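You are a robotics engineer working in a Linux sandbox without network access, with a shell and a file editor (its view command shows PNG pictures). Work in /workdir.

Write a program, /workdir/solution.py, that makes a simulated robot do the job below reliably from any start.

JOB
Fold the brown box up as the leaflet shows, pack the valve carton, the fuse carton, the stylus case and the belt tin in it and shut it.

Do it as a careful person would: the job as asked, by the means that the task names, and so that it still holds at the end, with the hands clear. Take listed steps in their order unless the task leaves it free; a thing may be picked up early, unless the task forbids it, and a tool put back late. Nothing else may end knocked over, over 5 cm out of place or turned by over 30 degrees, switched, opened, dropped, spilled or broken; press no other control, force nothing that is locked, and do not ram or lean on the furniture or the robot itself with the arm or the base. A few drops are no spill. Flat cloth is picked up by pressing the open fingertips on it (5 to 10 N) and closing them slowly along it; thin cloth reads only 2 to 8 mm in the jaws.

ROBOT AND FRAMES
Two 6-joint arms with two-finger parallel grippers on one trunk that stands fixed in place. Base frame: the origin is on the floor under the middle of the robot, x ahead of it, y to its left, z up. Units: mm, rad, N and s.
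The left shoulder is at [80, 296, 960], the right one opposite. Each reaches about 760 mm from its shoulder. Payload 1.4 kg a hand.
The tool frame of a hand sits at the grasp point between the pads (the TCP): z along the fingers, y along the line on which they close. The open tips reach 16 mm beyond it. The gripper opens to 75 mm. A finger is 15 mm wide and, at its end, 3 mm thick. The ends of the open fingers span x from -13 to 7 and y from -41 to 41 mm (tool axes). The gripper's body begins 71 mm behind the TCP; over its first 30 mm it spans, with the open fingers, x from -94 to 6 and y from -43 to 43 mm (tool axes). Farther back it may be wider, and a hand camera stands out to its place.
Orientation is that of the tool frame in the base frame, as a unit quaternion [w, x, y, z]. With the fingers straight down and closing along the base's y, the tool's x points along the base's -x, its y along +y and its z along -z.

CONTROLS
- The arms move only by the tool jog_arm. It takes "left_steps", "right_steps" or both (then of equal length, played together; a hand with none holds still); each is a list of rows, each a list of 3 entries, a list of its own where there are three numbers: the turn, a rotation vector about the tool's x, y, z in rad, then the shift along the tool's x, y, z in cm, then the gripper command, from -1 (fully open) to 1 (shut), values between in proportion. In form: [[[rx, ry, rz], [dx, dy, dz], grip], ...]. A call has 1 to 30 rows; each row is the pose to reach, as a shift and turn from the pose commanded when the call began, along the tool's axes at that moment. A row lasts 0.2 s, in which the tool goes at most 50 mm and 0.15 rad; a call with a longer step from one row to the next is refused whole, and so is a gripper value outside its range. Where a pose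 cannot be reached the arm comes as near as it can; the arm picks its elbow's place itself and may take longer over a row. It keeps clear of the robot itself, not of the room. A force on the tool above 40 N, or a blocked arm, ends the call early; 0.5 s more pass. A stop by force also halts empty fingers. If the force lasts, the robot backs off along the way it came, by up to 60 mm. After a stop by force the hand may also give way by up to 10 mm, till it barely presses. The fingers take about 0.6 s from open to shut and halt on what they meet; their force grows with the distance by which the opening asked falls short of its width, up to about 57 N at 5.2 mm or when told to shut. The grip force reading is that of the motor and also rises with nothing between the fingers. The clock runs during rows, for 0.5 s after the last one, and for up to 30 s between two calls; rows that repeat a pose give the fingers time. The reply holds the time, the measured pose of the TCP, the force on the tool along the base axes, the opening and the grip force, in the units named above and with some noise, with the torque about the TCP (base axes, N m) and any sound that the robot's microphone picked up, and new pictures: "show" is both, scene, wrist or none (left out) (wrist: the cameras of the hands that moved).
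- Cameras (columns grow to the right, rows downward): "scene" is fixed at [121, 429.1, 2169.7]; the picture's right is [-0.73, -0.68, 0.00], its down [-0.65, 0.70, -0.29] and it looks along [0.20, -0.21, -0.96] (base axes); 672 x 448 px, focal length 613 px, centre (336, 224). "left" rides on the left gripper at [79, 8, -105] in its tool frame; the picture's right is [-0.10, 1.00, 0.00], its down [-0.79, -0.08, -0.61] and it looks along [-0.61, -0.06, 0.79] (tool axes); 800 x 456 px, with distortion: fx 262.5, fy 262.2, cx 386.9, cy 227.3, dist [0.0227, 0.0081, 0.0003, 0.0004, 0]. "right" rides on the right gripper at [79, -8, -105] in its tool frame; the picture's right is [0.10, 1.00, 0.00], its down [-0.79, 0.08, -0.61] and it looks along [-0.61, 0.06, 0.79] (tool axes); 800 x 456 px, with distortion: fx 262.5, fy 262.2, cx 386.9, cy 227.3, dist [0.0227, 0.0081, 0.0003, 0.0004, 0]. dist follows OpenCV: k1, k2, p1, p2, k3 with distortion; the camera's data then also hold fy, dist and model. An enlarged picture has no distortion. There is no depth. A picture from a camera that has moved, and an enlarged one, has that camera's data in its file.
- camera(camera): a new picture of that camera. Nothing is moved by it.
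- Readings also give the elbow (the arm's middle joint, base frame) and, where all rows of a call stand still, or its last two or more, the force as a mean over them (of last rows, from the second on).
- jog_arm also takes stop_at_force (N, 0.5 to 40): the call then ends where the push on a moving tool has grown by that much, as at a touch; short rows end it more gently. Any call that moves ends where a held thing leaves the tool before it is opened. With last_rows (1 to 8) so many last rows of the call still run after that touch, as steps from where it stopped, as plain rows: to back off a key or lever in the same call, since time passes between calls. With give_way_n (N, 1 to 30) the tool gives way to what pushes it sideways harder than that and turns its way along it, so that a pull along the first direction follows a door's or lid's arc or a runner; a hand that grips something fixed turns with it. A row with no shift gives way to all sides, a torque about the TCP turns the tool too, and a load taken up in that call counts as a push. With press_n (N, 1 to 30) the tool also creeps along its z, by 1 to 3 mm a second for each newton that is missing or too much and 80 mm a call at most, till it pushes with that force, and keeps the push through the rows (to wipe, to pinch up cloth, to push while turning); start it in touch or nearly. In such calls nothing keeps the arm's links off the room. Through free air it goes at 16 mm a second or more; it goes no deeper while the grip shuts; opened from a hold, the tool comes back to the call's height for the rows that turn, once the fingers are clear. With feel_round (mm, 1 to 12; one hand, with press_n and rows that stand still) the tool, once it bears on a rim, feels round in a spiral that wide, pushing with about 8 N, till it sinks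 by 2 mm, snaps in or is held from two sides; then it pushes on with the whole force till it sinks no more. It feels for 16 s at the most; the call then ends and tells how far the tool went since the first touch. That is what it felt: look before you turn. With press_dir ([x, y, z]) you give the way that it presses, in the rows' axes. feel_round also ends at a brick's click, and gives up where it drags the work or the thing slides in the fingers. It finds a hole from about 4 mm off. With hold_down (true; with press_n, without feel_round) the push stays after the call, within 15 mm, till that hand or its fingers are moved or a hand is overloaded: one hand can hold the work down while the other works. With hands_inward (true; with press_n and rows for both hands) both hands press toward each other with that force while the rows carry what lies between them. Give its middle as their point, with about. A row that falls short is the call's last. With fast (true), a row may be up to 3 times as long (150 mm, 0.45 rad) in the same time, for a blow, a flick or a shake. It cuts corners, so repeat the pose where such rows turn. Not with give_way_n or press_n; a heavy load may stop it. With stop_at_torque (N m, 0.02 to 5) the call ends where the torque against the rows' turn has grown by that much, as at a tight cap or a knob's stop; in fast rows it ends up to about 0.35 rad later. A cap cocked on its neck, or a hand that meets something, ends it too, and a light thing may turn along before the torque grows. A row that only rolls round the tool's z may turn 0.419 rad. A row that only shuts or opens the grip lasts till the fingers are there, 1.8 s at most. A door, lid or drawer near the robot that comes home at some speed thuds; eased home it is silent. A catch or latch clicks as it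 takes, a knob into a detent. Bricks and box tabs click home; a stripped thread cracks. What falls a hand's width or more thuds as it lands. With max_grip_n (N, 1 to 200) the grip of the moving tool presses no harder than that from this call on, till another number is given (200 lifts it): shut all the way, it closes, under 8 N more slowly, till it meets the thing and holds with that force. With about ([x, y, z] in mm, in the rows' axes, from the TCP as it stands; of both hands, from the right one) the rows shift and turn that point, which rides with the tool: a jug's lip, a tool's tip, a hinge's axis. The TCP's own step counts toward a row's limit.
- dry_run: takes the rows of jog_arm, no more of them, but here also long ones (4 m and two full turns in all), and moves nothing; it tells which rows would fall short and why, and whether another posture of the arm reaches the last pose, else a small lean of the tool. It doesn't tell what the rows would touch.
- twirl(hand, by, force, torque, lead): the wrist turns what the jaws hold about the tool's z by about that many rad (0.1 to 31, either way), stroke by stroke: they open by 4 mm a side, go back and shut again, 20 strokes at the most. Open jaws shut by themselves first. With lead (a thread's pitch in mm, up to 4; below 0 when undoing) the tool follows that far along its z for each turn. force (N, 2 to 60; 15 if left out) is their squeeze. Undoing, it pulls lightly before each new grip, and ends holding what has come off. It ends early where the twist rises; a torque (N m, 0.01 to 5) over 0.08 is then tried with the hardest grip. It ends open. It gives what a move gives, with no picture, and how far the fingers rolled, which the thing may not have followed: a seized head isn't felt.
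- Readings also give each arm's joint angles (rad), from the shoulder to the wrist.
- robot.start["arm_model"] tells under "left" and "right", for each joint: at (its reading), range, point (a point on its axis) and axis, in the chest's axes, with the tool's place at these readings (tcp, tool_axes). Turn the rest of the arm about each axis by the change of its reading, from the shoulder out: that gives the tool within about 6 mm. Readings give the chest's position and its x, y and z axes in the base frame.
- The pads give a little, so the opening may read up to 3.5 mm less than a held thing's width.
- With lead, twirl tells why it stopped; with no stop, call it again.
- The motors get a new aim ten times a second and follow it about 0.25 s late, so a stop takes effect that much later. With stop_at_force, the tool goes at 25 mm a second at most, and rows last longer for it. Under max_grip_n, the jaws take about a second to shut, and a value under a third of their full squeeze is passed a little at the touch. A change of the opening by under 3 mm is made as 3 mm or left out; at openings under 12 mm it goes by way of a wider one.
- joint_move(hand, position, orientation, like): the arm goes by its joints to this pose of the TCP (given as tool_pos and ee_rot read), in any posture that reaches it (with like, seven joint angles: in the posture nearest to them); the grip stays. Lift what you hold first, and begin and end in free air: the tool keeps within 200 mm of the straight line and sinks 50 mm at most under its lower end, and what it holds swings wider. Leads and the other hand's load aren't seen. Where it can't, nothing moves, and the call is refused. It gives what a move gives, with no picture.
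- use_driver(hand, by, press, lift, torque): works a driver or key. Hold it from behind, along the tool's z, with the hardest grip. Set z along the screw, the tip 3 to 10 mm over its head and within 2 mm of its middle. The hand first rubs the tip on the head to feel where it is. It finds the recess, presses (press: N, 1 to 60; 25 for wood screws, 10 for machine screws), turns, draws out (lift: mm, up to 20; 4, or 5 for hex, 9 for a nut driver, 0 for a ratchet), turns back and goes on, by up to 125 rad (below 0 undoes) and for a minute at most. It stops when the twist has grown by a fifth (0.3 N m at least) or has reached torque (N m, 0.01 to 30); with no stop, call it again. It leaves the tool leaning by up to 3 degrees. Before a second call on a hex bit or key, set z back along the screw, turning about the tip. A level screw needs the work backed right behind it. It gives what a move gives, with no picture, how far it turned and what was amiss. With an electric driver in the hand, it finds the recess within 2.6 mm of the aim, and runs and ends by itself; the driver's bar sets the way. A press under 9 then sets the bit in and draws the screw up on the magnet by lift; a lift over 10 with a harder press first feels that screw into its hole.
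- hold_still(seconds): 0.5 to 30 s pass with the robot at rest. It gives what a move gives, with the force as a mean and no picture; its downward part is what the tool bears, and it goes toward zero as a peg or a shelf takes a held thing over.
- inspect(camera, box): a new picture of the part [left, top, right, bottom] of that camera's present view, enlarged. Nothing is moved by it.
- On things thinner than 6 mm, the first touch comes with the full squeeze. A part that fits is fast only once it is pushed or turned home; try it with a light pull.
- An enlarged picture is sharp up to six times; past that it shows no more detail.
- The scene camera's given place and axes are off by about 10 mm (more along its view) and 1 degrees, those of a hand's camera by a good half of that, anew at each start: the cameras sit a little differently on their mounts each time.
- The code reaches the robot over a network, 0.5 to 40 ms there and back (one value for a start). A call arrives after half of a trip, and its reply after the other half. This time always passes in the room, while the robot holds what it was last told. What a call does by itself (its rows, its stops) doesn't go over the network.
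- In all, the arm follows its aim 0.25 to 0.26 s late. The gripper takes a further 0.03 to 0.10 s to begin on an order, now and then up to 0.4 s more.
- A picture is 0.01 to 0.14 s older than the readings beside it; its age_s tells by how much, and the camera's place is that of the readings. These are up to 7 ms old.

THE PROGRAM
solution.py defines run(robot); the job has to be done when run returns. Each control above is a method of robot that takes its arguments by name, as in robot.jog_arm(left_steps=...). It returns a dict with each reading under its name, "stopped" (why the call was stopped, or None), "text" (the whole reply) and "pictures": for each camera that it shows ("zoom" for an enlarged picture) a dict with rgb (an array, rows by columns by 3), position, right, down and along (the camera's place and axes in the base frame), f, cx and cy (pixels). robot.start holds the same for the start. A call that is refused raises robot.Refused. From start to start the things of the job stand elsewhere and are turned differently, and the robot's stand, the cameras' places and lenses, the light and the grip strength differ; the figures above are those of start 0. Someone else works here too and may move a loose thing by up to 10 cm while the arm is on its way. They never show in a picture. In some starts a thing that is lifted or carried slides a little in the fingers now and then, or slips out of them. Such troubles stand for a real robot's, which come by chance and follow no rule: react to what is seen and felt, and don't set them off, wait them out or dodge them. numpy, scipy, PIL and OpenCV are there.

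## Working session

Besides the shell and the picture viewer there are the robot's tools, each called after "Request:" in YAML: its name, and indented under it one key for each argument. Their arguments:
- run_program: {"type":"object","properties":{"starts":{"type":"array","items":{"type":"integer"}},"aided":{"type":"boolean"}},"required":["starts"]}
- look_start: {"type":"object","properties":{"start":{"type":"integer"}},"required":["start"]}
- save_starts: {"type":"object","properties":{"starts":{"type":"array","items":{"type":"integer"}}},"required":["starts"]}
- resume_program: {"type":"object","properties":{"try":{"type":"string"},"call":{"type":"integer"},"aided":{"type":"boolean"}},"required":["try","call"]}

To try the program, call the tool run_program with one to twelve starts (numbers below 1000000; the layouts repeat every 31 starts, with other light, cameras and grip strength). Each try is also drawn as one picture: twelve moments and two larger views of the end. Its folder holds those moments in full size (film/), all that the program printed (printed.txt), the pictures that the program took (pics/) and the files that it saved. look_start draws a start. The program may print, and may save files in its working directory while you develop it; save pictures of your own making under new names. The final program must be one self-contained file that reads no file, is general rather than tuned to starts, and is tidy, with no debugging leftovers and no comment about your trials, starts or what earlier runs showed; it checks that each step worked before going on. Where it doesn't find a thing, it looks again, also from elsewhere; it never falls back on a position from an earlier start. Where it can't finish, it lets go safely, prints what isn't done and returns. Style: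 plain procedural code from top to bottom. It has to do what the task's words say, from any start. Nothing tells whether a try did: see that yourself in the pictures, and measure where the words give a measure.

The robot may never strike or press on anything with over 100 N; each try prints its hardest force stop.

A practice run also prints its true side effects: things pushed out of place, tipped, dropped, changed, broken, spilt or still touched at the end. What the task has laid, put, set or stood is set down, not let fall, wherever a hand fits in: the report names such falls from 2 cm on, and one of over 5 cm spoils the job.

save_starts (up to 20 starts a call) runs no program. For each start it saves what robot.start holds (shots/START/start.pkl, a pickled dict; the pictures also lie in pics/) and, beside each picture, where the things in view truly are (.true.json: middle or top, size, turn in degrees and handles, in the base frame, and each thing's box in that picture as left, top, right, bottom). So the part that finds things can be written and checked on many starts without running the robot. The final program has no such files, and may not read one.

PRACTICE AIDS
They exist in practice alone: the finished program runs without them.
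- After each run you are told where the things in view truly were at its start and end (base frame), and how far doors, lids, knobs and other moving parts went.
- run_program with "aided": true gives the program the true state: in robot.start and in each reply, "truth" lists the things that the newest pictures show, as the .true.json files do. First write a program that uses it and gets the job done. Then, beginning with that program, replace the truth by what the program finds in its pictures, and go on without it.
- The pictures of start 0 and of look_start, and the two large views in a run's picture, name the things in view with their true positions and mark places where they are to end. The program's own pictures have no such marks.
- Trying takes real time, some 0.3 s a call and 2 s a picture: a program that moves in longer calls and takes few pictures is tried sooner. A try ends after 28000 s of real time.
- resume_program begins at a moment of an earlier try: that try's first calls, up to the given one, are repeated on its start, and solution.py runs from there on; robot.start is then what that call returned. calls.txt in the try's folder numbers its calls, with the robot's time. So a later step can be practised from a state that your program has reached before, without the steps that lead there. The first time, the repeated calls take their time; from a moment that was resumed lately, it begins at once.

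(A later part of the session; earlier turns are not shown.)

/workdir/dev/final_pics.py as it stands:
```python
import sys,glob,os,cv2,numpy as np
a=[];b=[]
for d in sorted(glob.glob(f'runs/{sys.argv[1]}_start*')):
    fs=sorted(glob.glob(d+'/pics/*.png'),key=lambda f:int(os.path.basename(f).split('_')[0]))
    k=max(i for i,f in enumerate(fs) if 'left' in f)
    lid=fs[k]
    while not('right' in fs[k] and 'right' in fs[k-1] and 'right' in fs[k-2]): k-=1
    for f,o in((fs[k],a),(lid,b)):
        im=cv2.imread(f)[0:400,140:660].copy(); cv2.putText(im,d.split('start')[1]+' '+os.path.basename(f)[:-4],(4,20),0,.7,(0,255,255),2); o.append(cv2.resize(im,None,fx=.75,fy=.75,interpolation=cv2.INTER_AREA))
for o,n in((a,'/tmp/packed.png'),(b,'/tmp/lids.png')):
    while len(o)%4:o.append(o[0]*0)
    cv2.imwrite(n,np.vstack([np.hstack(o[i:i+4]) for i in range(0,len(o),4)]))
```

Request:
run_program:
  starts: [884635,503975,819229,989252,283985,690237,83697,946140,190325,145979]

```text
start 884635: the program ran to its end; ended at 1553 s after 577 calls; force stops 0; side effects: none; picture: runs/132_start884635/film.png
truly, at the start (base frame, mm): brown box middle [379.0, 262.0, 741.0], turned 21.0 degrees; valve carton middle [489.0, -73.0, 762.0], turned 98.0 degrees; brown box inside top [379.0, 264.0, 743.0], turned 21.0 degrees; fuse carton middle [418.0, -51.0, 762.0], turned 83.0 degrees; stylus case middle [350.0, -88.0, 760.0], turned 104.0 degrees; belt tin middle [274.0, -61.0, 759.0], turned 92.0 degrees; brown box left side middle [267.0, 219.0, 741.0], turned to 0.0 degrees (shut 90.0, open 0.0); brown box front wall middle [413.0, 175.0, 741.0], turned to -0.0 degrees (shut 90.0, open 0.0); brown box left front ear middle [301.0, 130.0, 741.0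], turned to -0.0 degrees (shut 90.0, open 0.0); brown box wall top middle [423.0, 150.0, 741.0], turned to -0.0 degrees (shut 90.0, open 0.0); brown box inner wall middle [433.0, 125.0, 741.0], turned to -0.0 degrees (shut 90.0, open 0.0); brown box back wall middle [346.0, 349.0, 741.0], turned to -0.0 degrees (shut 90.0, open 0.0); brown box left back ear middle [234.0, 305.0, 741.0], turned to 0.0 degrees (shut 90.0, open 0.0); order board middle [374.0, -67.0, 745.0], turned 92.0 degrees; brown box right side middle [492.0, 306.0, 741.0], turned to 0.0 degrees (shut 90.0, open 0.0); brown box right front ear middle [526.0, 217.0, 741.0], turned to -0.0 degrees (shut 90.0, open 0.0)
truly, at the end (base frame, mm): brown box middle [376.0, 135.0, 741.0], turned -11.0 degrees; brown box inside top [376.0, 137.0, 743.0], turned -11.0 degrees; brown box back wall middle [390.0, 204.0, 766.0], turned to 87.5 degrees (shut 90.0, open 0.0); brown box left lid wing middle [288.0, 158.0, 769.0], turned to 93.7 degrees (shut 90.0, open 0.0); brown box left side middle [281.0, 154.0, 766.0], turned to 89.7 degrees (shut 90.0, open 0.0); putty tin middle [470.0, -275.0, 757.0], turned -100.0 degrees; brown box lid middle [377.0, 142.0, 787.0], turned to 95.0 degrees (shut 90.0, open 0.0); brown box left front ear middle [297.0, 84.0, 766.0], turned to 89.6 degrees (shut 90.0, open 0.0); brown box wall top middle [363.0, 71.0, 790.0], turned to 86.0 degrees (shut 90.0, open 0.0); record brush middle [565.0, -275.0, 759.0], turned -8.0 degrees; wooden case middle [575.0, -440.0, 755.0], turned -90.0 degrees; brown box lid flap middle [364.0, 79.0, 764.0], turned to 84.7 degrees (shut 90.0, open 0.0); brown box inner wall middle [363.0, 74.0, 766.0], turned to 93.1 degrees (shut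 90.0, open 0.0); brown box front wall middle [362.0, 67.0, 766.0], turned to 89.4 degrees (shut 90.0, open 0.0); brown box right side middle [470.0, 116.0, 766.0], turned to 89.7 degrees (shut 90.0, open 0.0); order board middle [374.0, -67.0, 745.0], turned 92.0 degrees
truly, parts that move: brown box left side turns from 90 (shut) to 0 (open) degrees: 0 at the start, 0 to 137 on the way, 89.7 at the end; brown box front wall turns from 90 (shut) to 0 (open) degrees: -0 at the start, -3.7 to 91.2 on the way, 89.4 at the end; brown box left front ear turns from 90 (shut) to 0 (open) degrees: -0 at the start, -2.5 to 139.6 on the way, 89.6 at the end; brown box wall top turns from 90 (shut) to 0 (open) degrees: -0 at the start, -0.1 to 97.5 on the way, 86 at the end; brown box inner wall turns from 90 (shut) to 0 (open) degrees: -0 at the start, -0 to 106.6 on the way, 93.1 at the end; brown box back wall turns from 90 (shut) to 0 (open) degrees: -0 at the start, -0.6 to 90.5 on the way, 87.5 at the end; brown box left back ear turns from 90 (shut) to 0 (open) degrees: 0 at the start, -2.6 to 138.9 on the way, 89.4 at the end; brown box right side turns from 90 (shut) to 0 (open) degrees: 0 at the start, 0 to 136.8 on the way, 89.7 at the end
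While trying to roll the front wall over the ears: there is no room for the next step

start 503975: the program ran to its end; ended at 1271 s after 469 calls; force stops 0; side effects: none; picture: runs/132_start503975/film.png
truly, at the start (base frame, mm): brown box middle [425.0, 156.0, 741.0], turned -23.0 degrees; valve carton middle [550.0, -174.0, 762.0], turned 110.0 degrees; brown box inside top [426.0, 157.0, 743.0], turned -23.0 degrees; fuse carton middle [476.0, -167.0, 762.0], turned 95.0 degrees; stylus case middle [416.0, -217.0, 760.0], turned 116.0 degrees; belt tin middle [336.0, -206.0, 759.0], turned 104.0 degrees; brown box wall top middle [377.0, 45.0, 741.0], turned to -0.0 degrees (shut 90.0, open 0.0); brown box front wall middle [388.0, 70.0, 741.0], turned to -0.0 degrees (shut 90.0, open 0.0); brown box left front ear middle [277.0, 117.0, 741.0], turned to -0.0 degrees (shut 90.0, open 0.0); brown box inner wall middle [366.0, 20.0, 741.0], turned to -0.0 degrees (shut 90.0, open 0.0); brown box left side middle [314.0, 204.0, 741.0], turned to 0.0 degrees (shut 90.0, open 0.0); brown box right front ear middle [498.0, 21.0, 741.0], turned to -0.0 degrees (shut 90.0, open 0.0); brown box right side middle [536.0, 108.0, 741.0], turned to 0.0 degrees (shut 90.0, open 0.0); brown box back wall middle [462.0, 241.0, 741.0], turned to -0.0 degrees (shut 90.0, open 0.0); brown box left back ear middle [351.0, 289.0, 741.0], turned to 0.0 degrees (shut 90.0, open 0.0); putty tin middle [520.0, -425.0, 757.0], turned -100.0 degrees
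truly, at the end (base frame, mm): brown box middle [357.0, 167.0, 741.0], turned -3.0 degrees; brown box inside top [357.0, 169.0, 743.0], turned -3.0 degrees; brown box back wall middle [361.0, 237.0, 766.0], turned to 87.5 degrees (shut 90.0, open 0.0); brown box left lid wing middle [267.0, 176.0, 768.0], turned to 94.0 degrees (shut 90.0, open 0.0); brown box left side middle [261.0, 172.0, 766.0], turned to 89.7 degrees (shut 90.0, open 0.0); brown box lid middle [358.0, 174.0, 786.0], turned to 95.1 degrees (shut 90.0, open 0.0); putty tin middle [520.0, -425.0, 757.0], turned -100.0 degrees; order board middle [436.0, -192.0, 745.0], turned 104.0 degrees; brown box left front ear middle [287.0, 104.0, 766.0], turned to 89.6 degrees (shut 90.0, open 0.0); brown box wall top middle [354.0, 101.0, 790.0], turned to 87.9 degrees (shut 90.0, open 0.0); brown box lid flap middle [355.0, 109.0, 764.0], turned to 83.6 degrees (shut 90.0, open 0.0); brown box right side middle [454.0, 163.0, 766.0], turned to 89.7 degrees (shut 90.0, open 0.0); brown box inner wall middle [355.0, 105.0, 766.0], turned to 92.1 degrees (shut 90.0, open 0.0); brown box front wall middle [354.0, 98.0, 766.0], turned to 89.4 degrees (shut 90.0, open 0.0); record brush middle [615.0, -425.0, 759.0], turned -8.0 degrees
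truly, parts that move: brown box wall top turns from 90 (shut) to 0 (open) degrees: -0 at the start, -0 to 97.8 on the way, 87.9 at the end; brown box front wall turns from 90 (shut) to 0 (open) degrees: -0 at the start, -8.2 to 91.3 on the way, 89.4 at the end; brown box left front ear turns from 90 (shut) to 0 (open) degrees: -0 at the start, -2.8 to 139.1 on the way, 89.6 at the end; brown box inner wall turns from 90 (shut) to 0 (open) degrees: -0 at the start, -0 to 107.9 on the way, 92.1 at the end; brown box left side turns from 90 (shut) to 0 (open) degrees: 0 at the start, 0 to 137.2 on the way, 89.7 at the end; brown box right front ear turns from 90 (shut) to 0 (open) degrees: -0 at the start, -3.3 to 136.5 on the way, 89.6 at the end; brown box right side turns from 90 (shut) to 0 (open) degrees: 0 at the start, 0 to 137.7 on the way, 89.7 at the end; brown box back wall turns from 90 (shut) to 0 (open) degrees: -0 at the start, -0.9 to 90.5 on the way, 87.5 at the end

start 819229: the program ran to its end; ended at 1242 s after 464 calls; force stops 0; side effects: none; picture: runs/132_start819229/film.png
truly, at the start (base frame, mm): brown box middle [438.0, 115.0, 741.0], turned 24.0 degrees; valve carton middle [326.0, -165.0, 762.0], turned -92.0 degrees; brown box inside top [438.0, 116.0, 743.0], turned 24.0 degrees; fuse carton middle [392.0, -200.0, 762.0], turned -107.0 degrees; stylus case middle [466.0, -175.0, 760.0], turned -86.0 degrees; belt tin middle [536.0, -215.0, 759.0], turned -98.0 degrees; brown box left back ear middle [291.0, 151.0, 741.0], turned to 0.0 degrees (shut 90.0, open 0.0); brown box left side middle [328.0, 66.0, 741.0], turned to 0.0 degrees (shut 90.0, open 0.0); order board middle [439.0, -191.0, 745.0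], turned -98.0 degrees; brown box left front ear middle [366.0, -21.0, 741.0], turned to -0.0 degrees (shut 90.0, open 0.0); brown box left lid wing middle [264.0, 240.0, 741.0], turned to 0.0 degrees (shut 90.0, open 0.0); brown box back wall middle [401.0, 200.0, 741.0], turned to -0.0 degrees (shut 90.0, open 0.0); brown box lid middle [366.0, 281.0, 741.0], turned to 0.0 degrees (shut 90.0, open 0.0); brown box front wall middle [476.0, 29.0, 741.0], turned to -0.0 degrees (shut 90.0, open 0.0); brown box wall top middle [486.0, 4.0, 741.0], turned to -0.0 degrees (shut 90.0, open 0.0); brown box inner wall middle [497.0, -21.0, 741.0], turned to -0.0 degrees (shut 90.0, open 0.0)
truly, at the end (base frame, mm): brown box middle [356.0, 136.0, 741.0], turned -11.0 degrees; brown box inside top [357.0, 138.0, 743.0], turned -11.0 degrees; brown box back wall middle [370.0, 205.0, 766.0], turned to 87.5 degrees (shut 90.0, open 0.0); brown box left lid wing middle [268.0, 158.0, 769.0], turned to 94.9 degrees (shut 90.0, open 0.0); brown box left side middle [261.0, 155.0, 766.0], turned to 89.6 degrees (shut 90.0, open 0.0); brown box lid middle [358.0, 143.0, 787.0], turned to 94.9 degrees (shut 90.0, open 0.0); putty tin middle [520.0, -475.0, 757.0], turned -100.0 degrees; order board middle [439.0, -191.0, 745.0], turned -98.0 degrees; brown box left front ear middle [277.0, 84.0, 766.0], turned to 89.6 degrees (shut 90.0, open 0.0); brown box wall top middle [343.0, 71.0, 790.0], turned to 84.5 degrees (shut 90.0, open 0.0); brown box lid flap middle [345.0, 79.0, 764.0], turned to 84.8 degrees (shut 90.0, open 0.0); brown box inner wall middle [344.0, 75.0, 767.0], turned to 94.6 degrees (shut 90.0, open 0.0); brown box front wall middle [343.0, 68.0, 766.0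], turned to 89.4 degrees (shut 90.0, open 0.0); brown box right side middle [451.0, 117.0, 766.0], turned to 89.6 degrees (shut 90.0, open 0.0); record brush middle [615.0, -475.0, 759.0], turned -8.0 degrees
truly, parts that move: brown box left back ear turns from 90 (shut) to 0 (open) degrees: 0 at the start, -2.5 to 139.7 on the way, 89.4 at the end; brown box left side turns from 90 (shut) to 0 (open) degrees: 0 at the start, 0 to 136.6 on the way, 89.6 at the end; brown box left front ear turns from 90 (shut) to 0 (open) degrees: -0 at the start, -2.4 to 138.9 on the way, 89.6 at the end; brown box left lid wing turns from 90 (shut) to 0 (open) degrees: 0 at the start, 0 to 171.7 on the way, 94.9 at the end; brown box back wall turns from 90 (shut) to 0 (open) degrees: -0 at the start, -0.6 to 90.5 on the way, 87.5 at the end; brown box lid turns from 90 (shut) to 0 (open) degrees: 0 at the start, -1 to 94.9 on the way, 94.9 at the end; brown box front wall turns from 90 (shut) to 0 (open) degrees: -0 at the start, -4.1 to 91.3 on the way, 89.4 at the end; brown box wall top turns from 90 (shut) to 0 (open) degrees: -0 at the start, -0.1 to 97.3 on the way, 84.5 at the end

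start 989252: the program ran to its end; ended at 1416 s after 525 calls; force stops 0; side effects: none; picture: runs/132_start989252/film.png
truly, at the start (base frame, mm): brown box middle [476.0, 35.0, 741.0], turned -13.0 degrees; valve carton middle [376.0, -237.0, 762.0], turned -108.0 degrees; brown box inside top [476.0, 37.0, 743.0], turned -13.0 degrees; fuse carton middle [430.0, -288.0, 762.0], turned -123.0 degrees; stylus case middle [508.0, -284.0, 760.0], turned -102.0 degrees; belt tin middle [565.0, -342.0, 759.0], turned -114.0 degrees; brown box left side middle [358.0, 62.0, 741.0], turned to 0.0 degrees (shut 90.0, open 0.0); brown box left front ear middle [337.0, -30.0, 741.0], turned to -0.0 degrees (shut 90.0, open 0.0); brown box left back ear middle [379.0, 153.0, 741.0], turned to 0.0 degrees (shut 90.0, open 0.0); order board middle [477.0, -293.0, 745.0], turned -114.0 degrees; brown box inner wall middle [443.0, -108.0, 741.0], turned to -0.0 degrees (shut 90.0, open 0.0); brown box wall top middle [449.0, -82.0, 741.0], turned to -0.0 degrees (shut 90.0, open 0.0); brown box front wall middle [455.0, -56.0, 741.0], turned to -0.0 degrees (shut 90.0, open 0.0); brown box left lid wing middle [410.0, 240.0, 741.0], turned to 0.0 degrees (shut 90.0, open 0.0); brown box back wall middle [496.0, 126.0, 741.0], turned to -0.0 degrees (shut 90.0, open 0.0); brown box right front ear middle [572.0, -84.0, 741.0], turned to -0.0 degrees (shut 90.0, open 0.0)
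truly, at the end (base frame, mm): brown box middle [407.0, 73.0, 741.0], turned -2.0 degrees; brown box inside top [407.0, 75.0, 743.0], turned -2.0 degrees; order board middle [477.0, -293.0, 745.0], turned -114.0 degrees; brown box left back ear middle [340.0, 142.0, 766.0], turned to 89.4 degrees (shut 90.0, open 0.0); brown box back wall middle [410.0, 143.0, 766.0], turned to 87.6 degrees (shut 90.0, open 0.0); putty tin middle [570.0, -475.0, 757.0], turned -100.0 degrees; brown box left lid wing middle [316.0, 82.0, 768.0], turned to 94.8 degrees (shut 90.0, open 0.0); brown box left side middle [310.0, 77.0, 766.0], turned to 89.7 degrees (shut 90.0, open 0.0); brown box lid middle [407.0, 80.0, 786.0], turned to 95.3 degrees (shut 90.0, open 0.0)
truly, parts that move: brown box left side turns from 90 (shut) to 0 (open) degrees: 0 at the start, 0 to 136.3 on the way, 89.7 at the end; brown box left front ear turns from 90 (shut) to 0 (open) degrees: -0 at the start, -2.1 to 139.6 on the way, 89.6 at the end; brown box left back ear turns from 90 (shut) to 0 (open) degrees: 0 at the start, -2.1 to 140.1 on the way, 89.4 at the end; brown box inner wall turns from 90 (shut) to 0 (open) degrees: -0 at the start, -0 to 103.6 on the way, 86.5 at the end; brown box wall top turns from 90 (shut) to 0 (open) degrees: -0 at the start, -0.1 to 97.3 on the way, 93 at the end; brown box front wall turns from 90 (shut) to 0 (open) degrees: -0 at the start, -7.6 to 91.4 on the way, 89.4 at the end; brown box left lid wing turns from 90 (shut) to 0 (open) degrees: 0 at the start, 0 to 170.6 on the way, 94.8 at the end; brown box back wall turns from 90 (shut) to 0 (open) degrees: -0 at the start, -0.8 to 90.5 on the way, 87.6 at the end
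While trying to fold the ears in: the left hand did not get hold of the left back ear

start 283985: the program ran to its end; ended at 1282 s after 487 calls; force stops 0; side effects: none; picture: runs/132_start283985/film.png
truly, at the start (base frame, mm): brown box middle [397.0, 125.0, 741.0], turned 6.0 degrees; valve carton middle [492.0, -175.0, 762.0], turned 110.0 degrees; brown box inside top [397.0, 127.0, 743.0], turned 6.0 degrees; fuse carton middle [418.0, -168.0, 762.0], turned 95.0 degrees; stylus case middle [359.0, -220.0, 760.0], turned 116.0 degrees; belt tin middle [279.0, -209.0, 759.0], turned 104.0 degrees; brown box left side middle [277.0, 113.0, 741.0], turned to 0.0 degrees (shut 90.0, open 0.0); brown box left back ear middle [268.0, 205.0, 741.0], turned to 0.0 degrees (shut 90.0, open 0.0); brown box left front ear middle [287.0, 18.0, 741.0], turned to -0.0 degrees (shut 90.0, open 0.0); brown box back wall middle [388.0, 218.0, 741.0], turned to -0.0 degrees (shut 90.0, open 0.0); brown box front wall middle [407.0, 33.0, 741.0], turned to -0.0 degrees (shut 90.0, open 0.0); brown box wall top middle [410.0, 5.0, 741.0], turned to -0.0 degrees (shut 90.0, open 0.0); brown box inner wall middle [413.0, -21.0, 741.0], turned to -0.0 degrees (shut 90.0, open 0.0); brown box left lid wing middle [269.0, 297.0, 741.0], turned to 0.0 degrees (shut 90.0, open 0.0); brown box lid middle [379.0, 306.0, 741.0], turned to -0.0 degrees (shut 90.0, open 0.0); brown box right side middle [517.0, 138.0, 741.0], turned to 0.0 degrees (shut 90.0, open 0.0)
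truly, at the end (base frame, mm): brown box middle [356.0, 31.0, 741.0], turned -11.0 degrees; brown box inside top [357.0, 33.0, 743.0], turned -11.0 degrees; putty tin middle [470.0, -375.0, 757.0], turned -100.0 degrees; order board middle [378.0, -194.0, 745.0], turned 104.0 degrees; record brush middle [565.0, -375.0, 759.0], turned -8.0 degrees; brown box left back ear middle [301.0, 109.0, 766.0], turned to 89.4 degrees (shut 90.0, open 0.0); brown box back wall middle [370.0, 100.0, 766.0], turned to 87.6 degrees (shut 90.0, open 0.0); brown box left lid wing middle [268.0, 53.0, 768.0], turned to 92.9 degrees (shut 90.0, open 0.0); wooden case middle [575.0, -540.0, 755.0], turned -90.0 degrees; brown box left side middle [262.0, 50.0, 766.0], turned to 89.7 degrees (shut 90.0, open 0.0); brown box wall top middle [344.0, -34.0, 789.0], turned to 91.5 degrees (shut 90.0, open 0.0); brown box front wall middle [343.0, -37.0, 766.0], turned to 89.4 degrees (shut 90.0, open 0.0); brown box lid middle [358.0, 38.0, 786.0], turned to 95.2 degrees (shut 90.0, open 0.0); brown box left front ear middle [278.0, -21.0, 766.0], turned to 89.6 degrees (shut 90.0, open 0.0); brown box inner wall middle [344.0, -30.0, 766.0], turned to 87.6 degrees (shut 90.0, open 0.0); fluid bottle middle [655.0, -380.0, 782.0], turned -90.0 degrees
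truly, parts that move: brown box left side turns from 90 (shut) to 0 (open) degrees: 0 at the start, 0 to 136.3 on the way, 89.7 at the end; brown box left back ear turns from 90 (shut) to 0 (open) degrees: 0 at the start, -2.1 to 138.7 on the way, 89.4 at the end; brown box left front ear turns from 90 (shut) to 0 (open) degrees: -0 at the start, -2.1 to 139.5 on the way, 89.6 at the end; brown box back wall turns from 90 (shut) to 0 (open) degrees: -0 at the start, -0.6 to 90.7 on the way, 87.6 at the end; brown box front wall turns from 90 (shut) to 0 (open) degrees: -0 at the start, -5.5 to 91.3 on the way, 89.4 at the end; brown box wall top turns from 90 (shut) to 0 (open) degrees: -0 at the start, -0.1 to 96.9 on the way, 91.5 at the end; brown box inner wall turns from 90 (shut) to 0 (open) degrees: -0 at the start, -0 to 105.7 on the way, 87.6 at the end; brown box left lid wing turns from 90 (shut) to 0 (open) degrees: 0 at the start, 0 to 167.8 on the way, 92.9 at the end

start 690237: the program ran to its end; ended at 1265 s after 482 calls; force stops 0; side effects: none; picture: runs/132_start690237/film.png
truly, at the start (base frame, mm): brown box middle [507.0, 144.0, 741.0], turned -23.0 degrees; valve carton middle [597.0, -176.0, 762.0], turned 85.0 degrees; brown box inside top [508.0, 146.0, 743.0], turned -23.0 degrees; fuse carton middle [533.0, -139.0, 762.0], turned 70.0 degrees; stylus case middle [458.0, -160.0, 760.0], turned 91.0 degrees; belt tin middle [390.0, -116.0, 759.0], turned 79.0 degrees; brown box left front ear middle [359.0, 103.0, 741.0], turned to -0.0 degrees (shut 90.0, open 0.0); brown box left side middle [396.0, 191.0, 741.0], turned to 0.0 degrees (shut 90.0, open 0.0); brown box front wall middle [471.0,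 58.0, 741.0], turned to -0.0 degrees (shut 90.0, open 0.0); brown box left back ear middle [432.0, 276.0, 741.0], turned to 0.0 degrees (shut 90.0, open 0.0); brown box wall top middle [460.0, 33.0, 741.0], turned to -0.0 degrees (shut 90.0, open 0.0); brown box inner wall middle [450.0, 8.0, 741.0], turned to -0.0 degrees (shut 90.0, open 0.0); order board middle [486.0, -145.0, 745.0], turned 79.0 degrees; brown box back wall middle [543.0, 230.0, 741.0], turned to -0.0 degrees (shut 90.0, open 0.0); brown box left lid wing middle [477.0, 356.0, 741.0], turned to 0.0 degrees (shut 90.0, open 0.0); brown box right front ear middle [581.0, 10.0, 741.0], turned to -0.0 degrees (shut 90.0, open 0.0)
truly, at the end (base frame, mm): brown box middle [384.0, 60.0, 741.0], turned -5.0 degrees; brown box inside top [384.0, 61.0, 743.0], turned -5.0 degrees; brown box left back ear middle [321.0, 132.0, 766.0], turned to 89.4 degrees (shut 90.0, open 0.0); brown box back wall middle [391.0, 129.0, 766.0], turned to 87.6 degrees (shut 90.0, open 0.0); putty tin middle [570.0, -375.0, 757.0], turned -100.0 degrees; brown box left lid wing middle [294.0, 73.0, 768.0], turned to 91.9 degrees (shut 90.0, open 0.0); brown box left side middle [288.0, 68.0, 766.0], turned to 89.7 degrees (shut 90.0, open 0.0); brown box lid middle [385.0, 67.0, 786.0], turned to 95.3 degrees (shut 90.0, open 0.0); order board middle [486.0, -145.0, 745.0], turned 79.0 degrees
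truly, parts that move: brown box left front ear turns from 90 (shut) to 0 (open) degrees: -0 at the start, -2.2 to 139.5 on the way, 89.6 at the end; brown box left side turns from 90 (shut) to 0 (open) degrees: 0 at the start, 0 to 136.4 on the way, 89.7 at the end; brown box front wall turns from 90 (shut) to 0 (open) degrees: -0 at the start, -5.1 to 91.3 on the way, 89.4 at the end; brown box left back ear turns from 90 (shut) to 0 (open) degrees: 0 at the start, -2.2 to 139.9 on the way, 89.4 at the end; brown box wall top turns from 90 (shut) to 0 (open) degrees: -0 at the start, -0 to 97.1 on the way, 92.1 at the end; brown box inner wall turns from 90 (shut) to 0 (open) degrees: -0 at the start, -0 to 106.7 on the way, 87.5 at the end; brown box back wall turns from 90 (shut) to 0 (open) degrees: -0 at the start, -0.7 to 90.5 on the way, 87.6 at the end; brown box left lid wing turns from 90 (shut) to 0 (open) degrees: 0 at the start, 0 to 168.5 on the way, 91.9 at the end

start 83697: the program ran to its end; ended at 1321 s after 501 calls; force stops 0; side effects: none; picture: runs/132_start83697/film.png
truly, at the start (base frame, mm): brown box middle [432.0, 262.0, 741.0], turned -38.0 degrees; valve carton middle [362.0, -67.0, 762.0], turned -92.0 degrees; brown box inside top [433.0, 263.0, 743.0], turned -38.0 degrees; fuse carton middle [428.0, -102.0, 762.0], turned -107.0 degrees; stylus case middle [502.0, -76.0, 760.0], turned -86.0 degrees; belt tin middle [573.0, -116.0, 759.0], turned -98.0 degrees; brown box left front ear middle [279.0, 261.0, 741.0], turned to -0.0 degrees (shut 90.0, open 0.0); brown box front wall middle [375.0, 188.0, 741.0], turned to -0.0 degrees (shut 90.0, open 0.0); brown box wall top middle [358.0, 167.0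, 741.0], turned to -0.0 degrees (shut 90.0, open 0.0); brown box inner wall middle [341.0, 145.0, 741.0], turned to 0.0 degrees (shut 90.0, open 0.0); brown box left side middle [337.0, 336.0, 741.0], turned to 0.0 degrees (shut 90.0, open 0.0); brown box right front ear middle [469.0, 113.0, 741.0], turned to -0.0 degrees (shut 90.0, open 0.0); brown box left back ear middle [394.0, 409.0, 741.0], turned to 0.0 degrees (shut 90.0, open 0.0); brown box back wall middle [489.0, 335.0, 741.0], turned to -0.0 degrees (shut 90.0, open 0.0); brown box right side middle [527.0, 188.0, 741.0], turned to 0.0 degrees (shut 90.0, open 0.0); brown box right back ear middle [584.0, 261.0, 741.0], turned to 0.0 degrees (shut 90.0, open 0.0)
truly, at the end (base frame, mm): brown box middle [380.0, 100.0, 741.0], turned -4.0 degrees; brown box inside top [380.0, 102.0, 743.0], turned -4.0 degrees; brown box left back ear middle [315.0, 171.0, 766.0], turned to 89.4 degrees (shut 90.0, open 0.0); brown box back wall middle [385.0, 170.0, 766.0], turned to 87.6 degrees (shut 90.0, open 0.0); brown box left lid wing middle [289.0, 112.0, 768.0], turned to 92.8 degrees (shut 90.0, open 0.0); brown box left side middle [284.0, 108.0, 766.0], turned to 89.7 degrees (shut 90.0, open 0.0); brown box lid middle [380.0, 107.0, 786.0], turned to 95.4 degrees (shut 90.0, open 0.0); putty tin middle [570.0, -325.0, 757.0], turned -100.0 degrees; brown box left front ear middle [308.0, 40.0, 766.0], turned to 89.6 degrees (shut 90.0, open 0.0); brown box wall top middle [375.0, 34.0, 790.0], turned to 89.1 degrees (shut 90.0, open 0.0); brown box right side middle [476.0, 93.0, 766.0], turned to 89.7 degrees (shut 90.0, open 0.0); brown box lid flap middle [376.0, 43.0, 763.0], turned to 84.3 degrees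 (shut 90.0, open 0.0)
truly, parts that move: brown box left front ear turns from 90 (shut) to 0 (open) degrees: -0 at the start, -1.9 to 139.7 on the way, 89.6 at the end; brown box front wall turns from 90 (shut) to 0 (open) degrees: -0 at the start, -4.9 to 91 on the way, 89.4 at the end; brown box wall top turns from 90 (shut) to 0 (open) degrees: -0 at the start, -0.2 to 98.2 on the way, 89.1 at the end; brown box inner wall turns from 90 (shut) to 0 (open) degrees: 0 at the start, 0 to 106.7 on the way, 90 at the end; brown box left side turns from 90 (shut) to 0 (open) degrees: 0 at the start, 0 to 136.1 on the way, 89.7 at the end; brown box right front ear turns from 90 (shut) to 0 (open) degrees: -0 at the start, -2.2 to 139.8 on the way, 89.6 at the end; brown box left back ear turns from 90 (shut) to 0 (open) degrees: 0 at the start, -1.9 to 139.9 on the way, 89.4 at the end; brown box back wall turns from 90 (shut) to 0 (open) degrees: -0 at the start, -0.7 to 90.5 on the way, 87.6 at the end
While trying to fold the right side up: the left hand did not get hold of the right side

start 946140: the program ran to its end; ended at 1350 s after 507 calls; force stops 0; side effects: none; picture: runs/132_start946140/film.png
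truly, at the start (base frame, mm): brown box middle [463.0, 122.0, 741.0], turned -25.0 degrees; valve carton middle [359.0, -190.0, 762.0], turned -88.0 degrees; brown box inside top [464.0, 124.0, 743.0], turned -25.0 degrees; fuse carton middle [427.0, -220.0, 762.0], turned -103.0 degrees; stylus case middle [499.0, -190.0, 760.0], turned -82.0 degrees; belt tin middle [572.0, -225.0, 759.0], turned -94.0 degrees; brown box left front ear middle [314.0, 86.0, 741.0], turned to -0.0 degrees (shut 90.0, open 0.0); brown box left side middle [353.0, 173.0, 741.0], turned to 0.0 degrees (shut 90.0, open 0.0); order board middle [473.0, -208.0, 745.0], turned -94.0 degrees; brown box front wall middle [424.0, 38.0, 741.0], turned to -0.0 degrees (shut 90.0, open 0.0); brown box wall top middle [413.0, 13.0, 741.0], turned to -0.0 degrees (shut 90.0, open 0.0); brown box inner wall middle [402.0, -12.0, 741.0], turned to -0.0 degrees (shut 90.0, open 0.0); brown box left back ear middle [392.0, 257.0, 741.0], turned to 0.0 degrees (shut 90.0, open 0.0); brown box back wall middle [502.0, 207.0, 741.0], turned to -0.0 degrees (shut 90.0, open 0.0); brown box right front ear middle [533.0, -14.0, 741.0], turned to -0.0 degrees (shut 90.0, open 0.0); brown box right side middle [573.0, 72.0, 741.0], turned to 0.0 degrees (shut 90.0, open 0.0)
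truly, at the end (base frame, mm): brown box middle [402.0, 111.0, 741.0], turned 3.0 degrees; brown box left back ear middle [328.0, 173.0, 766.0], turned to 89.4 degrees (shut 90.0, open 0.0); brown box back wall middle [397.0, 181.0, 766.0], turned to 87.5 degrees (shut 90.0, open 0.0); brown box left lid wing middle [310.0, 110.0, 768.0], turned to 91.4 degrees (shut 90.0, open 0.0); brown box left side middle [305.0, 105.0, 766.0], turned to 89.7 degrees (shut 90.0, open 0.0); order board middle [473.0, -208.0, 745.0], turned -94.0 degrees; putty tin middle [570.0, -425.0, 757.0], turned -100.0 degrees; brown box lid middle [401.0, 118.0, 786.0], turned to 95.1 degrees (shut 90.0, open 0.0); brown box left front ear middle [338.0, 41.0, 766.0], turned to 89.6 degrees (shut 90.0, open 0.0); brown box right side middle [498.0, 117.0, 766.0], turned to 89.7 degrees (shut 90.0, open 0.0); brown box wall top middle [406.0, 45.0, 790.0], turned to 89.2 degrees (shut 90.0, open 0.0); brown box lid flap middle [405.0, 53.0, 764.0], turned to 84.5 degrees (shut 90.0, open 0.0)
truly, parts that move: brown box left front ear turns from 90 (shut) to 0 (open) degrees: -0 at the start, -2.8 to 139.4 on the way, 89.6 at the end; brown box left side turns from 90 (shut) to 0 (open) degrees: 0 at the start, 0 to 137.1 on the way, 89.7 at the end; brown box front wall turns from 90 (shut) to 0 (open) degrees: -0 at the start, -3.9 to 91.4 on the way, 89.4 at the end; brown box wall top turns from 90 (shut) to 0 (open) degrees: -0 at the start, -0.1 to 98.3 on the way, 89.2 at the end; brown box inner wall turns from 90 (shut) to 0 (open) degrees: -0 at the start, -0 to 106.7 on the way, 89.9 at the end; brown box left back ear turns from 90 (shut) to 0 (open) degrees: 0 at the start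, -2.8 to 139.4 on the way, 89.4 at the end; brown box back wall turns from 90 (shut) to 0 (open) degrees: -0 at the start, -0.8 to 90.6 on the way, 87.5 at the end; brown box right front ear turns from 90 (shut) to 0 (open) degrees: -0 at the start, -2.3 to 139.9 on the way, 89.6 at the end

start 190325: the program ran to its end; ended at 1273 s after 471 calls; force stops 0; side effects: none; picture: runs/132_start190325/film.png
truly, at the start (base frame, mm): brown box middle [441.0, 135.0, 741.0], turned 15.0 degrees; valve carton middle [369.0, -139.0, 762.0], turned -86.0 degrees; brown box inside top [440.0, 137.0, 743.0], turned 15.0 degrees; fuse carton middle [438.0, -166.0, 762.0], turned -101.0 degrees; stylus case middle [510.0, -134.0, 760.0], turned -80.0 degrees; belt tin middle [584.0, -167.0, 759.0], turned -92.0 degrees; order board middle [484.0, -153.0, 745.0], turned -92.0 degrees; brown box left side middle [324.0, 104.0, 741.0], turned to 0.0 degrees (shut 90.0, open 0.0); brown box left front ear middle [349.0, 12.0, 741.0], turned to -0.0 degrees (shut 90.0, open 0.0); brown box left back ear middle [300.0, 193.0, 741.0], turned to 0.0 degrees (shut 90.0, open 0.0); brown box inner wall middle [479.0, -7.0, 741.0], turned to -0.0 degrees (shut 90.0, open 0.0); brown box wall top middle [472.0, 19.0, 741.0], turned to -0.0 degrees (shut 90.0, open 0.0); brown box front wall middle [465.0, 45.0, 741.0], turned to -0.0 degrees (shut 90.0, open 0.0); brown box left lid wing middle [286.0, 284.0, 741.0], turned to 0.0 degrees (shut 90.0, open 0.0); brown box back wall middle [416.0, 225.0, 741.0], turned to -0.0 degrees (shut 90.0, open 0.0); putty tin middle [570.0, -375.0, 757.0], turned -100.0 degrees
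truly, at the end (base frame, mm): brown box middle [393.0, 73.0, 741.0], turned -4.0 degrees; brown box inside top [393.0, 75.0, 743.0], turned -4.0 degrees; brown box left back ear middle [327.0, 143.0, 766.0], turned to 89.4 degrees (shut 90.0, open 0.0); brown box back wall middle [397.0, 143.0, 766.0], turned to 87.5 degrees (shut 90.0, open 0.0); putty tin middle [570.0, -375.0, 757.0], turned -100.0 degrees; brown box left lid wing middle [302.0, 84.0, 768.0], turned to 92.0 degrees (shut 90.0, open 0.0); brown box left side middle [296.0, 79.0, 766.0], turned to 89.7 degrees (shut 90.0, open 0.0); brown box lid middle [393.0, 80.0, 786.0], turned to 95.1 degrees (shut 90.0, open 0.0); order board middle [484.0, -153.0, 745.0], turned -92.0 degrees
truly, parts that move: brown box left side turns from 90 (shut) to 0 (open) degrees: 0 at the start, 0 to 136 on the way, 89.7 at the end; brown box left front ear turns from 90 (shut) to 0 (open) degrees: -0 at the start, -1.8 to 139.9 on the way, 89.6 at the end; brown box left back ear turns from 90 (shut) to 0 (open) degrees: 0 at the start, -1.8 to 139 on the way, 89.4 at the end; brown box inner wall turns from 90 (shut) to 0 (open) degrees: -0 at the start, -0 to 106 on the way, 90.1 at the end; brown box wall top turns from 90 (shut) to 0 (open) degrees: -0 at the start, -0 to 97.8 on the way, 89 at the end; brown box front wall turns from 90 (shut) to 0 (open) degrees: -0 at the start, -3.6 to 91.3 on the way, 89.4 at the end; brown box left lid wing turns from 90 (shut) to 0 (open) degrees: 0 at the start, 0 to 167 on the way, 92 at the end; brown box back wall turns from 90 (shut) to 0 (open) degrees: -0 at the start, -0.6 to 90.5 on the way, 87.5 at the end

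start 145979: the program ran to its end; ended at 1482 s after 559 calls; force stops 0; side effects: none; picture: runs/132_start145979/film.png
truly, at the start (base frame, mm): brown box middle [519.0, 294.0, 741.0], turned 29.0 degrees; valve carton middle [431.0, -19.0, 762.0], turned -90.0 degrees; brown box inside top [519.0, 296.0, 743.0], turned 29.0 degrees; fuse carton middle [498.0, -51.0, 762.0], turned -105.0 degrees; stylus case middle [571.0, -24.0, 760.0], turned -84.0 degrees; belt tin middle [642.0, -61.0, 759.0], turned -96.0 degrees; brown box left back ear middle [369.0, 317.0, 741.0], turned to 0.0 degrees (shut 90.0, open 0.0); brown box left side middle [414.0, 236.0, 741.0], turned to 0.0 degrees (shut 90.0, open 0.0); brown box left lid wing middle [334.0, 402.0, 741.0], turned to 0.0 degrees (shut 90.0, open 0.0); brown box left front ear middle [460.0, 153.0, 741.0], turned to -0.0 degrees (shut 90.0, open 0.0); order board middle [544.0, -41.0, 745.0], turned -96.0 degrees; brown box back wall middle [474.0, 376.0, 741.0], turned to -0.0 degrees (shut 90.0, open 0.0); brown box lid middle [432.0, 453.0, 741.0], turned to -0.0 degrees (shut 90.0, open 0.0); brown box front wall middle [565.0, 213.0, 741.0], turned to -0.0 degrees (shut 90.0, open 0.0); brown box wall top middle [578.0, 189.0, 741.0], turned to -0.0 degrees (shut 90.0, open 0.0); brown box inner wall middle [591.0, 165.0, 741.0], turned to -0.0 degrees (shut 90.0, open 0.0)
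truly, at the end (base frame, mm): brown box middle [409.0, 147.0, 741.0], turned -11.0 degrees; brown box inside top [410.0, 149.0, 743.0], turned -11.0 degrees; brown box left lid wing middle [321.0, 169.0, 768.0], turned to 93.3 degrees (shut 90.0, open 0.0); brown box left side middle [314.0, 165.0, 766.0], turned to 89.7 degrees (shut 90.0, open 0.0); brown box back wall middle [422.0, 216.0, 766.0], turned to 87.6 degrees (shut 90.0, open 0.0); brown box lid middle [411.0, 154.0, 786.0], turned to 95.1 degrees (shut 90.0, open 0.0); brown box left front ear middle [331.0, 95.0, 766.0], turned to 89.6 degrees (shut 90.0, open 0.0); brown box wall top middle [397.0, 82.0, 790.0], turned to 88.8 degrees (shut 90.0, open 0.0); brown box lid flap middle [399.0, 90.0, 764.0], turned to 84.5 degrees (shut 90.0, open 0.0); brown box inner wall middle [398.0, 86.0, 766.0], turned to 90.3 degrees (shut 90.0, open 0.0); brown box front wall middle [396.0, 79.0, 766.0], turned to 89.4 degrees (shut 90.0, open 0.0); brown box right side middle [504.0, 129.0, 766.0], turned to 89.7 degrees (shut 90.0, open 0.0)
truly, parts that move: brown box left back ear turns from 90 (shut) to 0 (open) degrees: 0 at the start, -2.4 to 139.4 on the way, 89.4 at the end; brown box left side turns from 90 (shut) to 0 (open) degrees: 0 at the start, 0 to 136.8 on the way, 89.7 at the end; brown box left lid wing turns from 90 (shut) to 0 (open) degrees: 0 at the start, 0 to 168.8 on the way, 93.3 at the end; brown box left front ear turns from 90 (shut) to 0 (open) degrees: -0 at the start, -2.4 to 139.4 on the way, 89.6 at the end; brown box back wall turns from 90 (shut) to 0 (open) degrees: -0 at the start, -0.7 to 90.5 on the way, 87.6 at the end; brown box lid turns from 90 (shut) to 0 (open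) degrees: -0 at the start, -0.1 to 95.1 on the way, 95.1 at the end; brown box front wall turns from 90 (shut) to 0 (open) degrees: -0 at the start, -5.1 to 91.5 on the way, 89.4 at the end; brown box wall top turns from 90 (shut) to 0 (open) degrees: -0 at the start, -0.1 to 97.9 on the way, 88.8 at the end
```

```bash
cd /workdir; cmp solution.py bak/solution_0128.py && cmp solution.py runs/132_start884635/solution.py && echo "solution.py is the tried file"; python3 dev/final_pics.py 132; for d in runs/132_*; do echo "$d: $(cat $d/printed.txt 2>/dev/null | tr '\n' '|') last pics: $(ls $d/pics | grep png | sort -n | tail -5 | tr '\n' ' ')"; done; grep -n "#" solution.py | grep -v -- "-----" | cut -c1-150 | head -40
```

```text
solution.py is the tried file
runs/132_start145979:  last pics: 581_right.png 588_right.png 590_left.png 605_left.png 608_right.png 
runs/132_start190325:  last pics: 491_right.png 493_left.png 509_left.png 512_right.png 515_left.png 
runs/132_start283985:  last pics: 509_right.png 515_right.png 517_left.png 533_left.png 536_right.png 
runs/132_start503975:  last pics: 490_right.png 492_left.png 495_left.png 512_left.png 515_right.png 
runs/132_start690237:  last pics: 502_right.png 508_right.png 510_left.png 525_left.png 529_right.png 
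runs/132_start819229:  last pics: 482_right.png 488_right.png 490_left.png 506_left.png 509_right.png 
runs/132_start83697: While trying to fold the right side up: the left hand did not get hold of the right side| last pics: 522_right.png 528_right.png 530_left.png 546_left.png 549_right.png 
runs/132_start884635: While trying to roll the front wall over the ears: there is no room for the next step| last pics: 602_right.png 608_right.png 610_left.png 626_left.png 629_right.png 
runs/132_start946140:  last pics: 528_right.png 534_right.png 536_left.png 552_left.png 555_right.png 
runs/132_start989252: While trying to fold the ears in: the left hand did not get hold of the left back ear| last pics: 545_left.png 548_left.png 565_left.png 569_right.png 572_left.png 
1251:# For each flap: a point on its crease, its length, the angle to fold it to, how often, and the least rest wanted.
1475:            # An ear that has been turned, and is not out where it seemed to be, stands folded.
2126:    # The rear finger keeps high until it is well behind the lid's crease.
2131:    # The lid has to stay high enough for its flap to pass over the front wall.
```

View /tmp/packed.png

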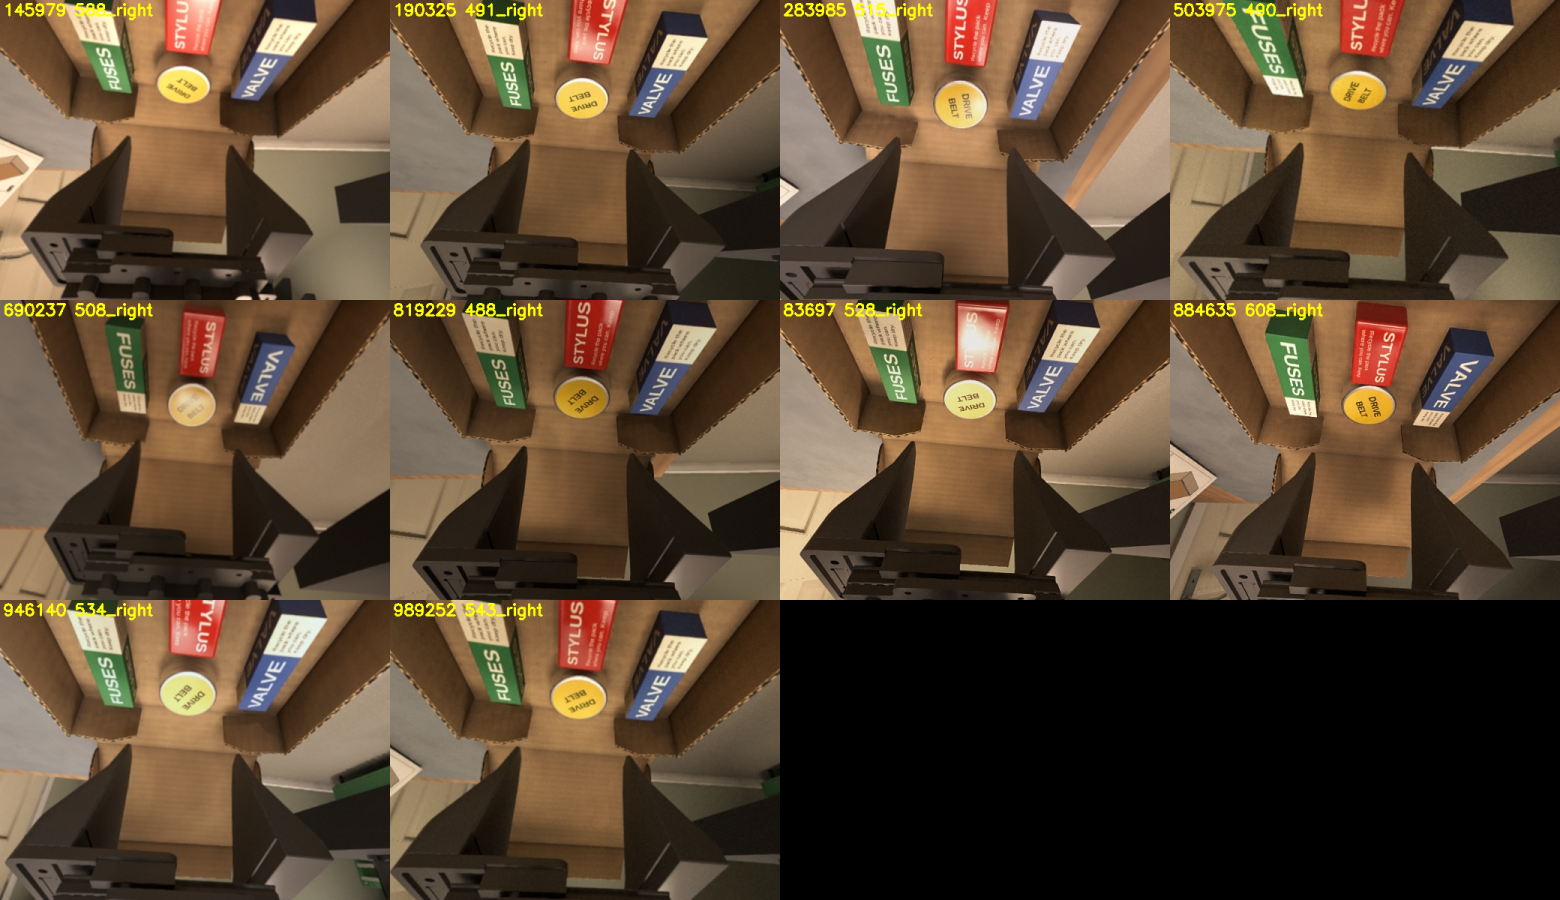

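View /tmp/lids.png

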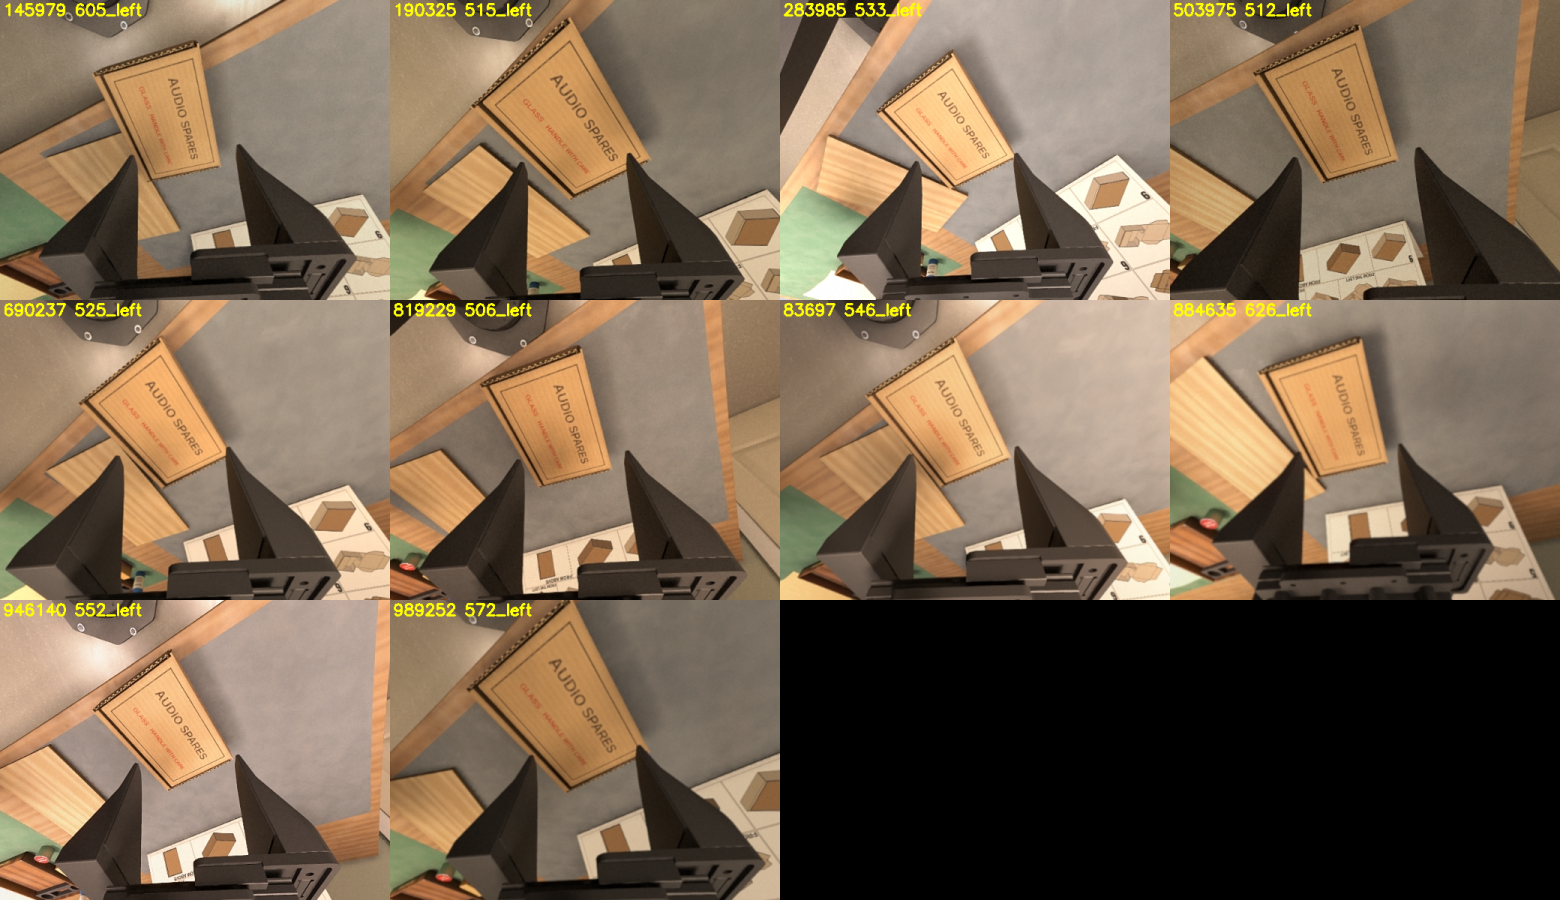

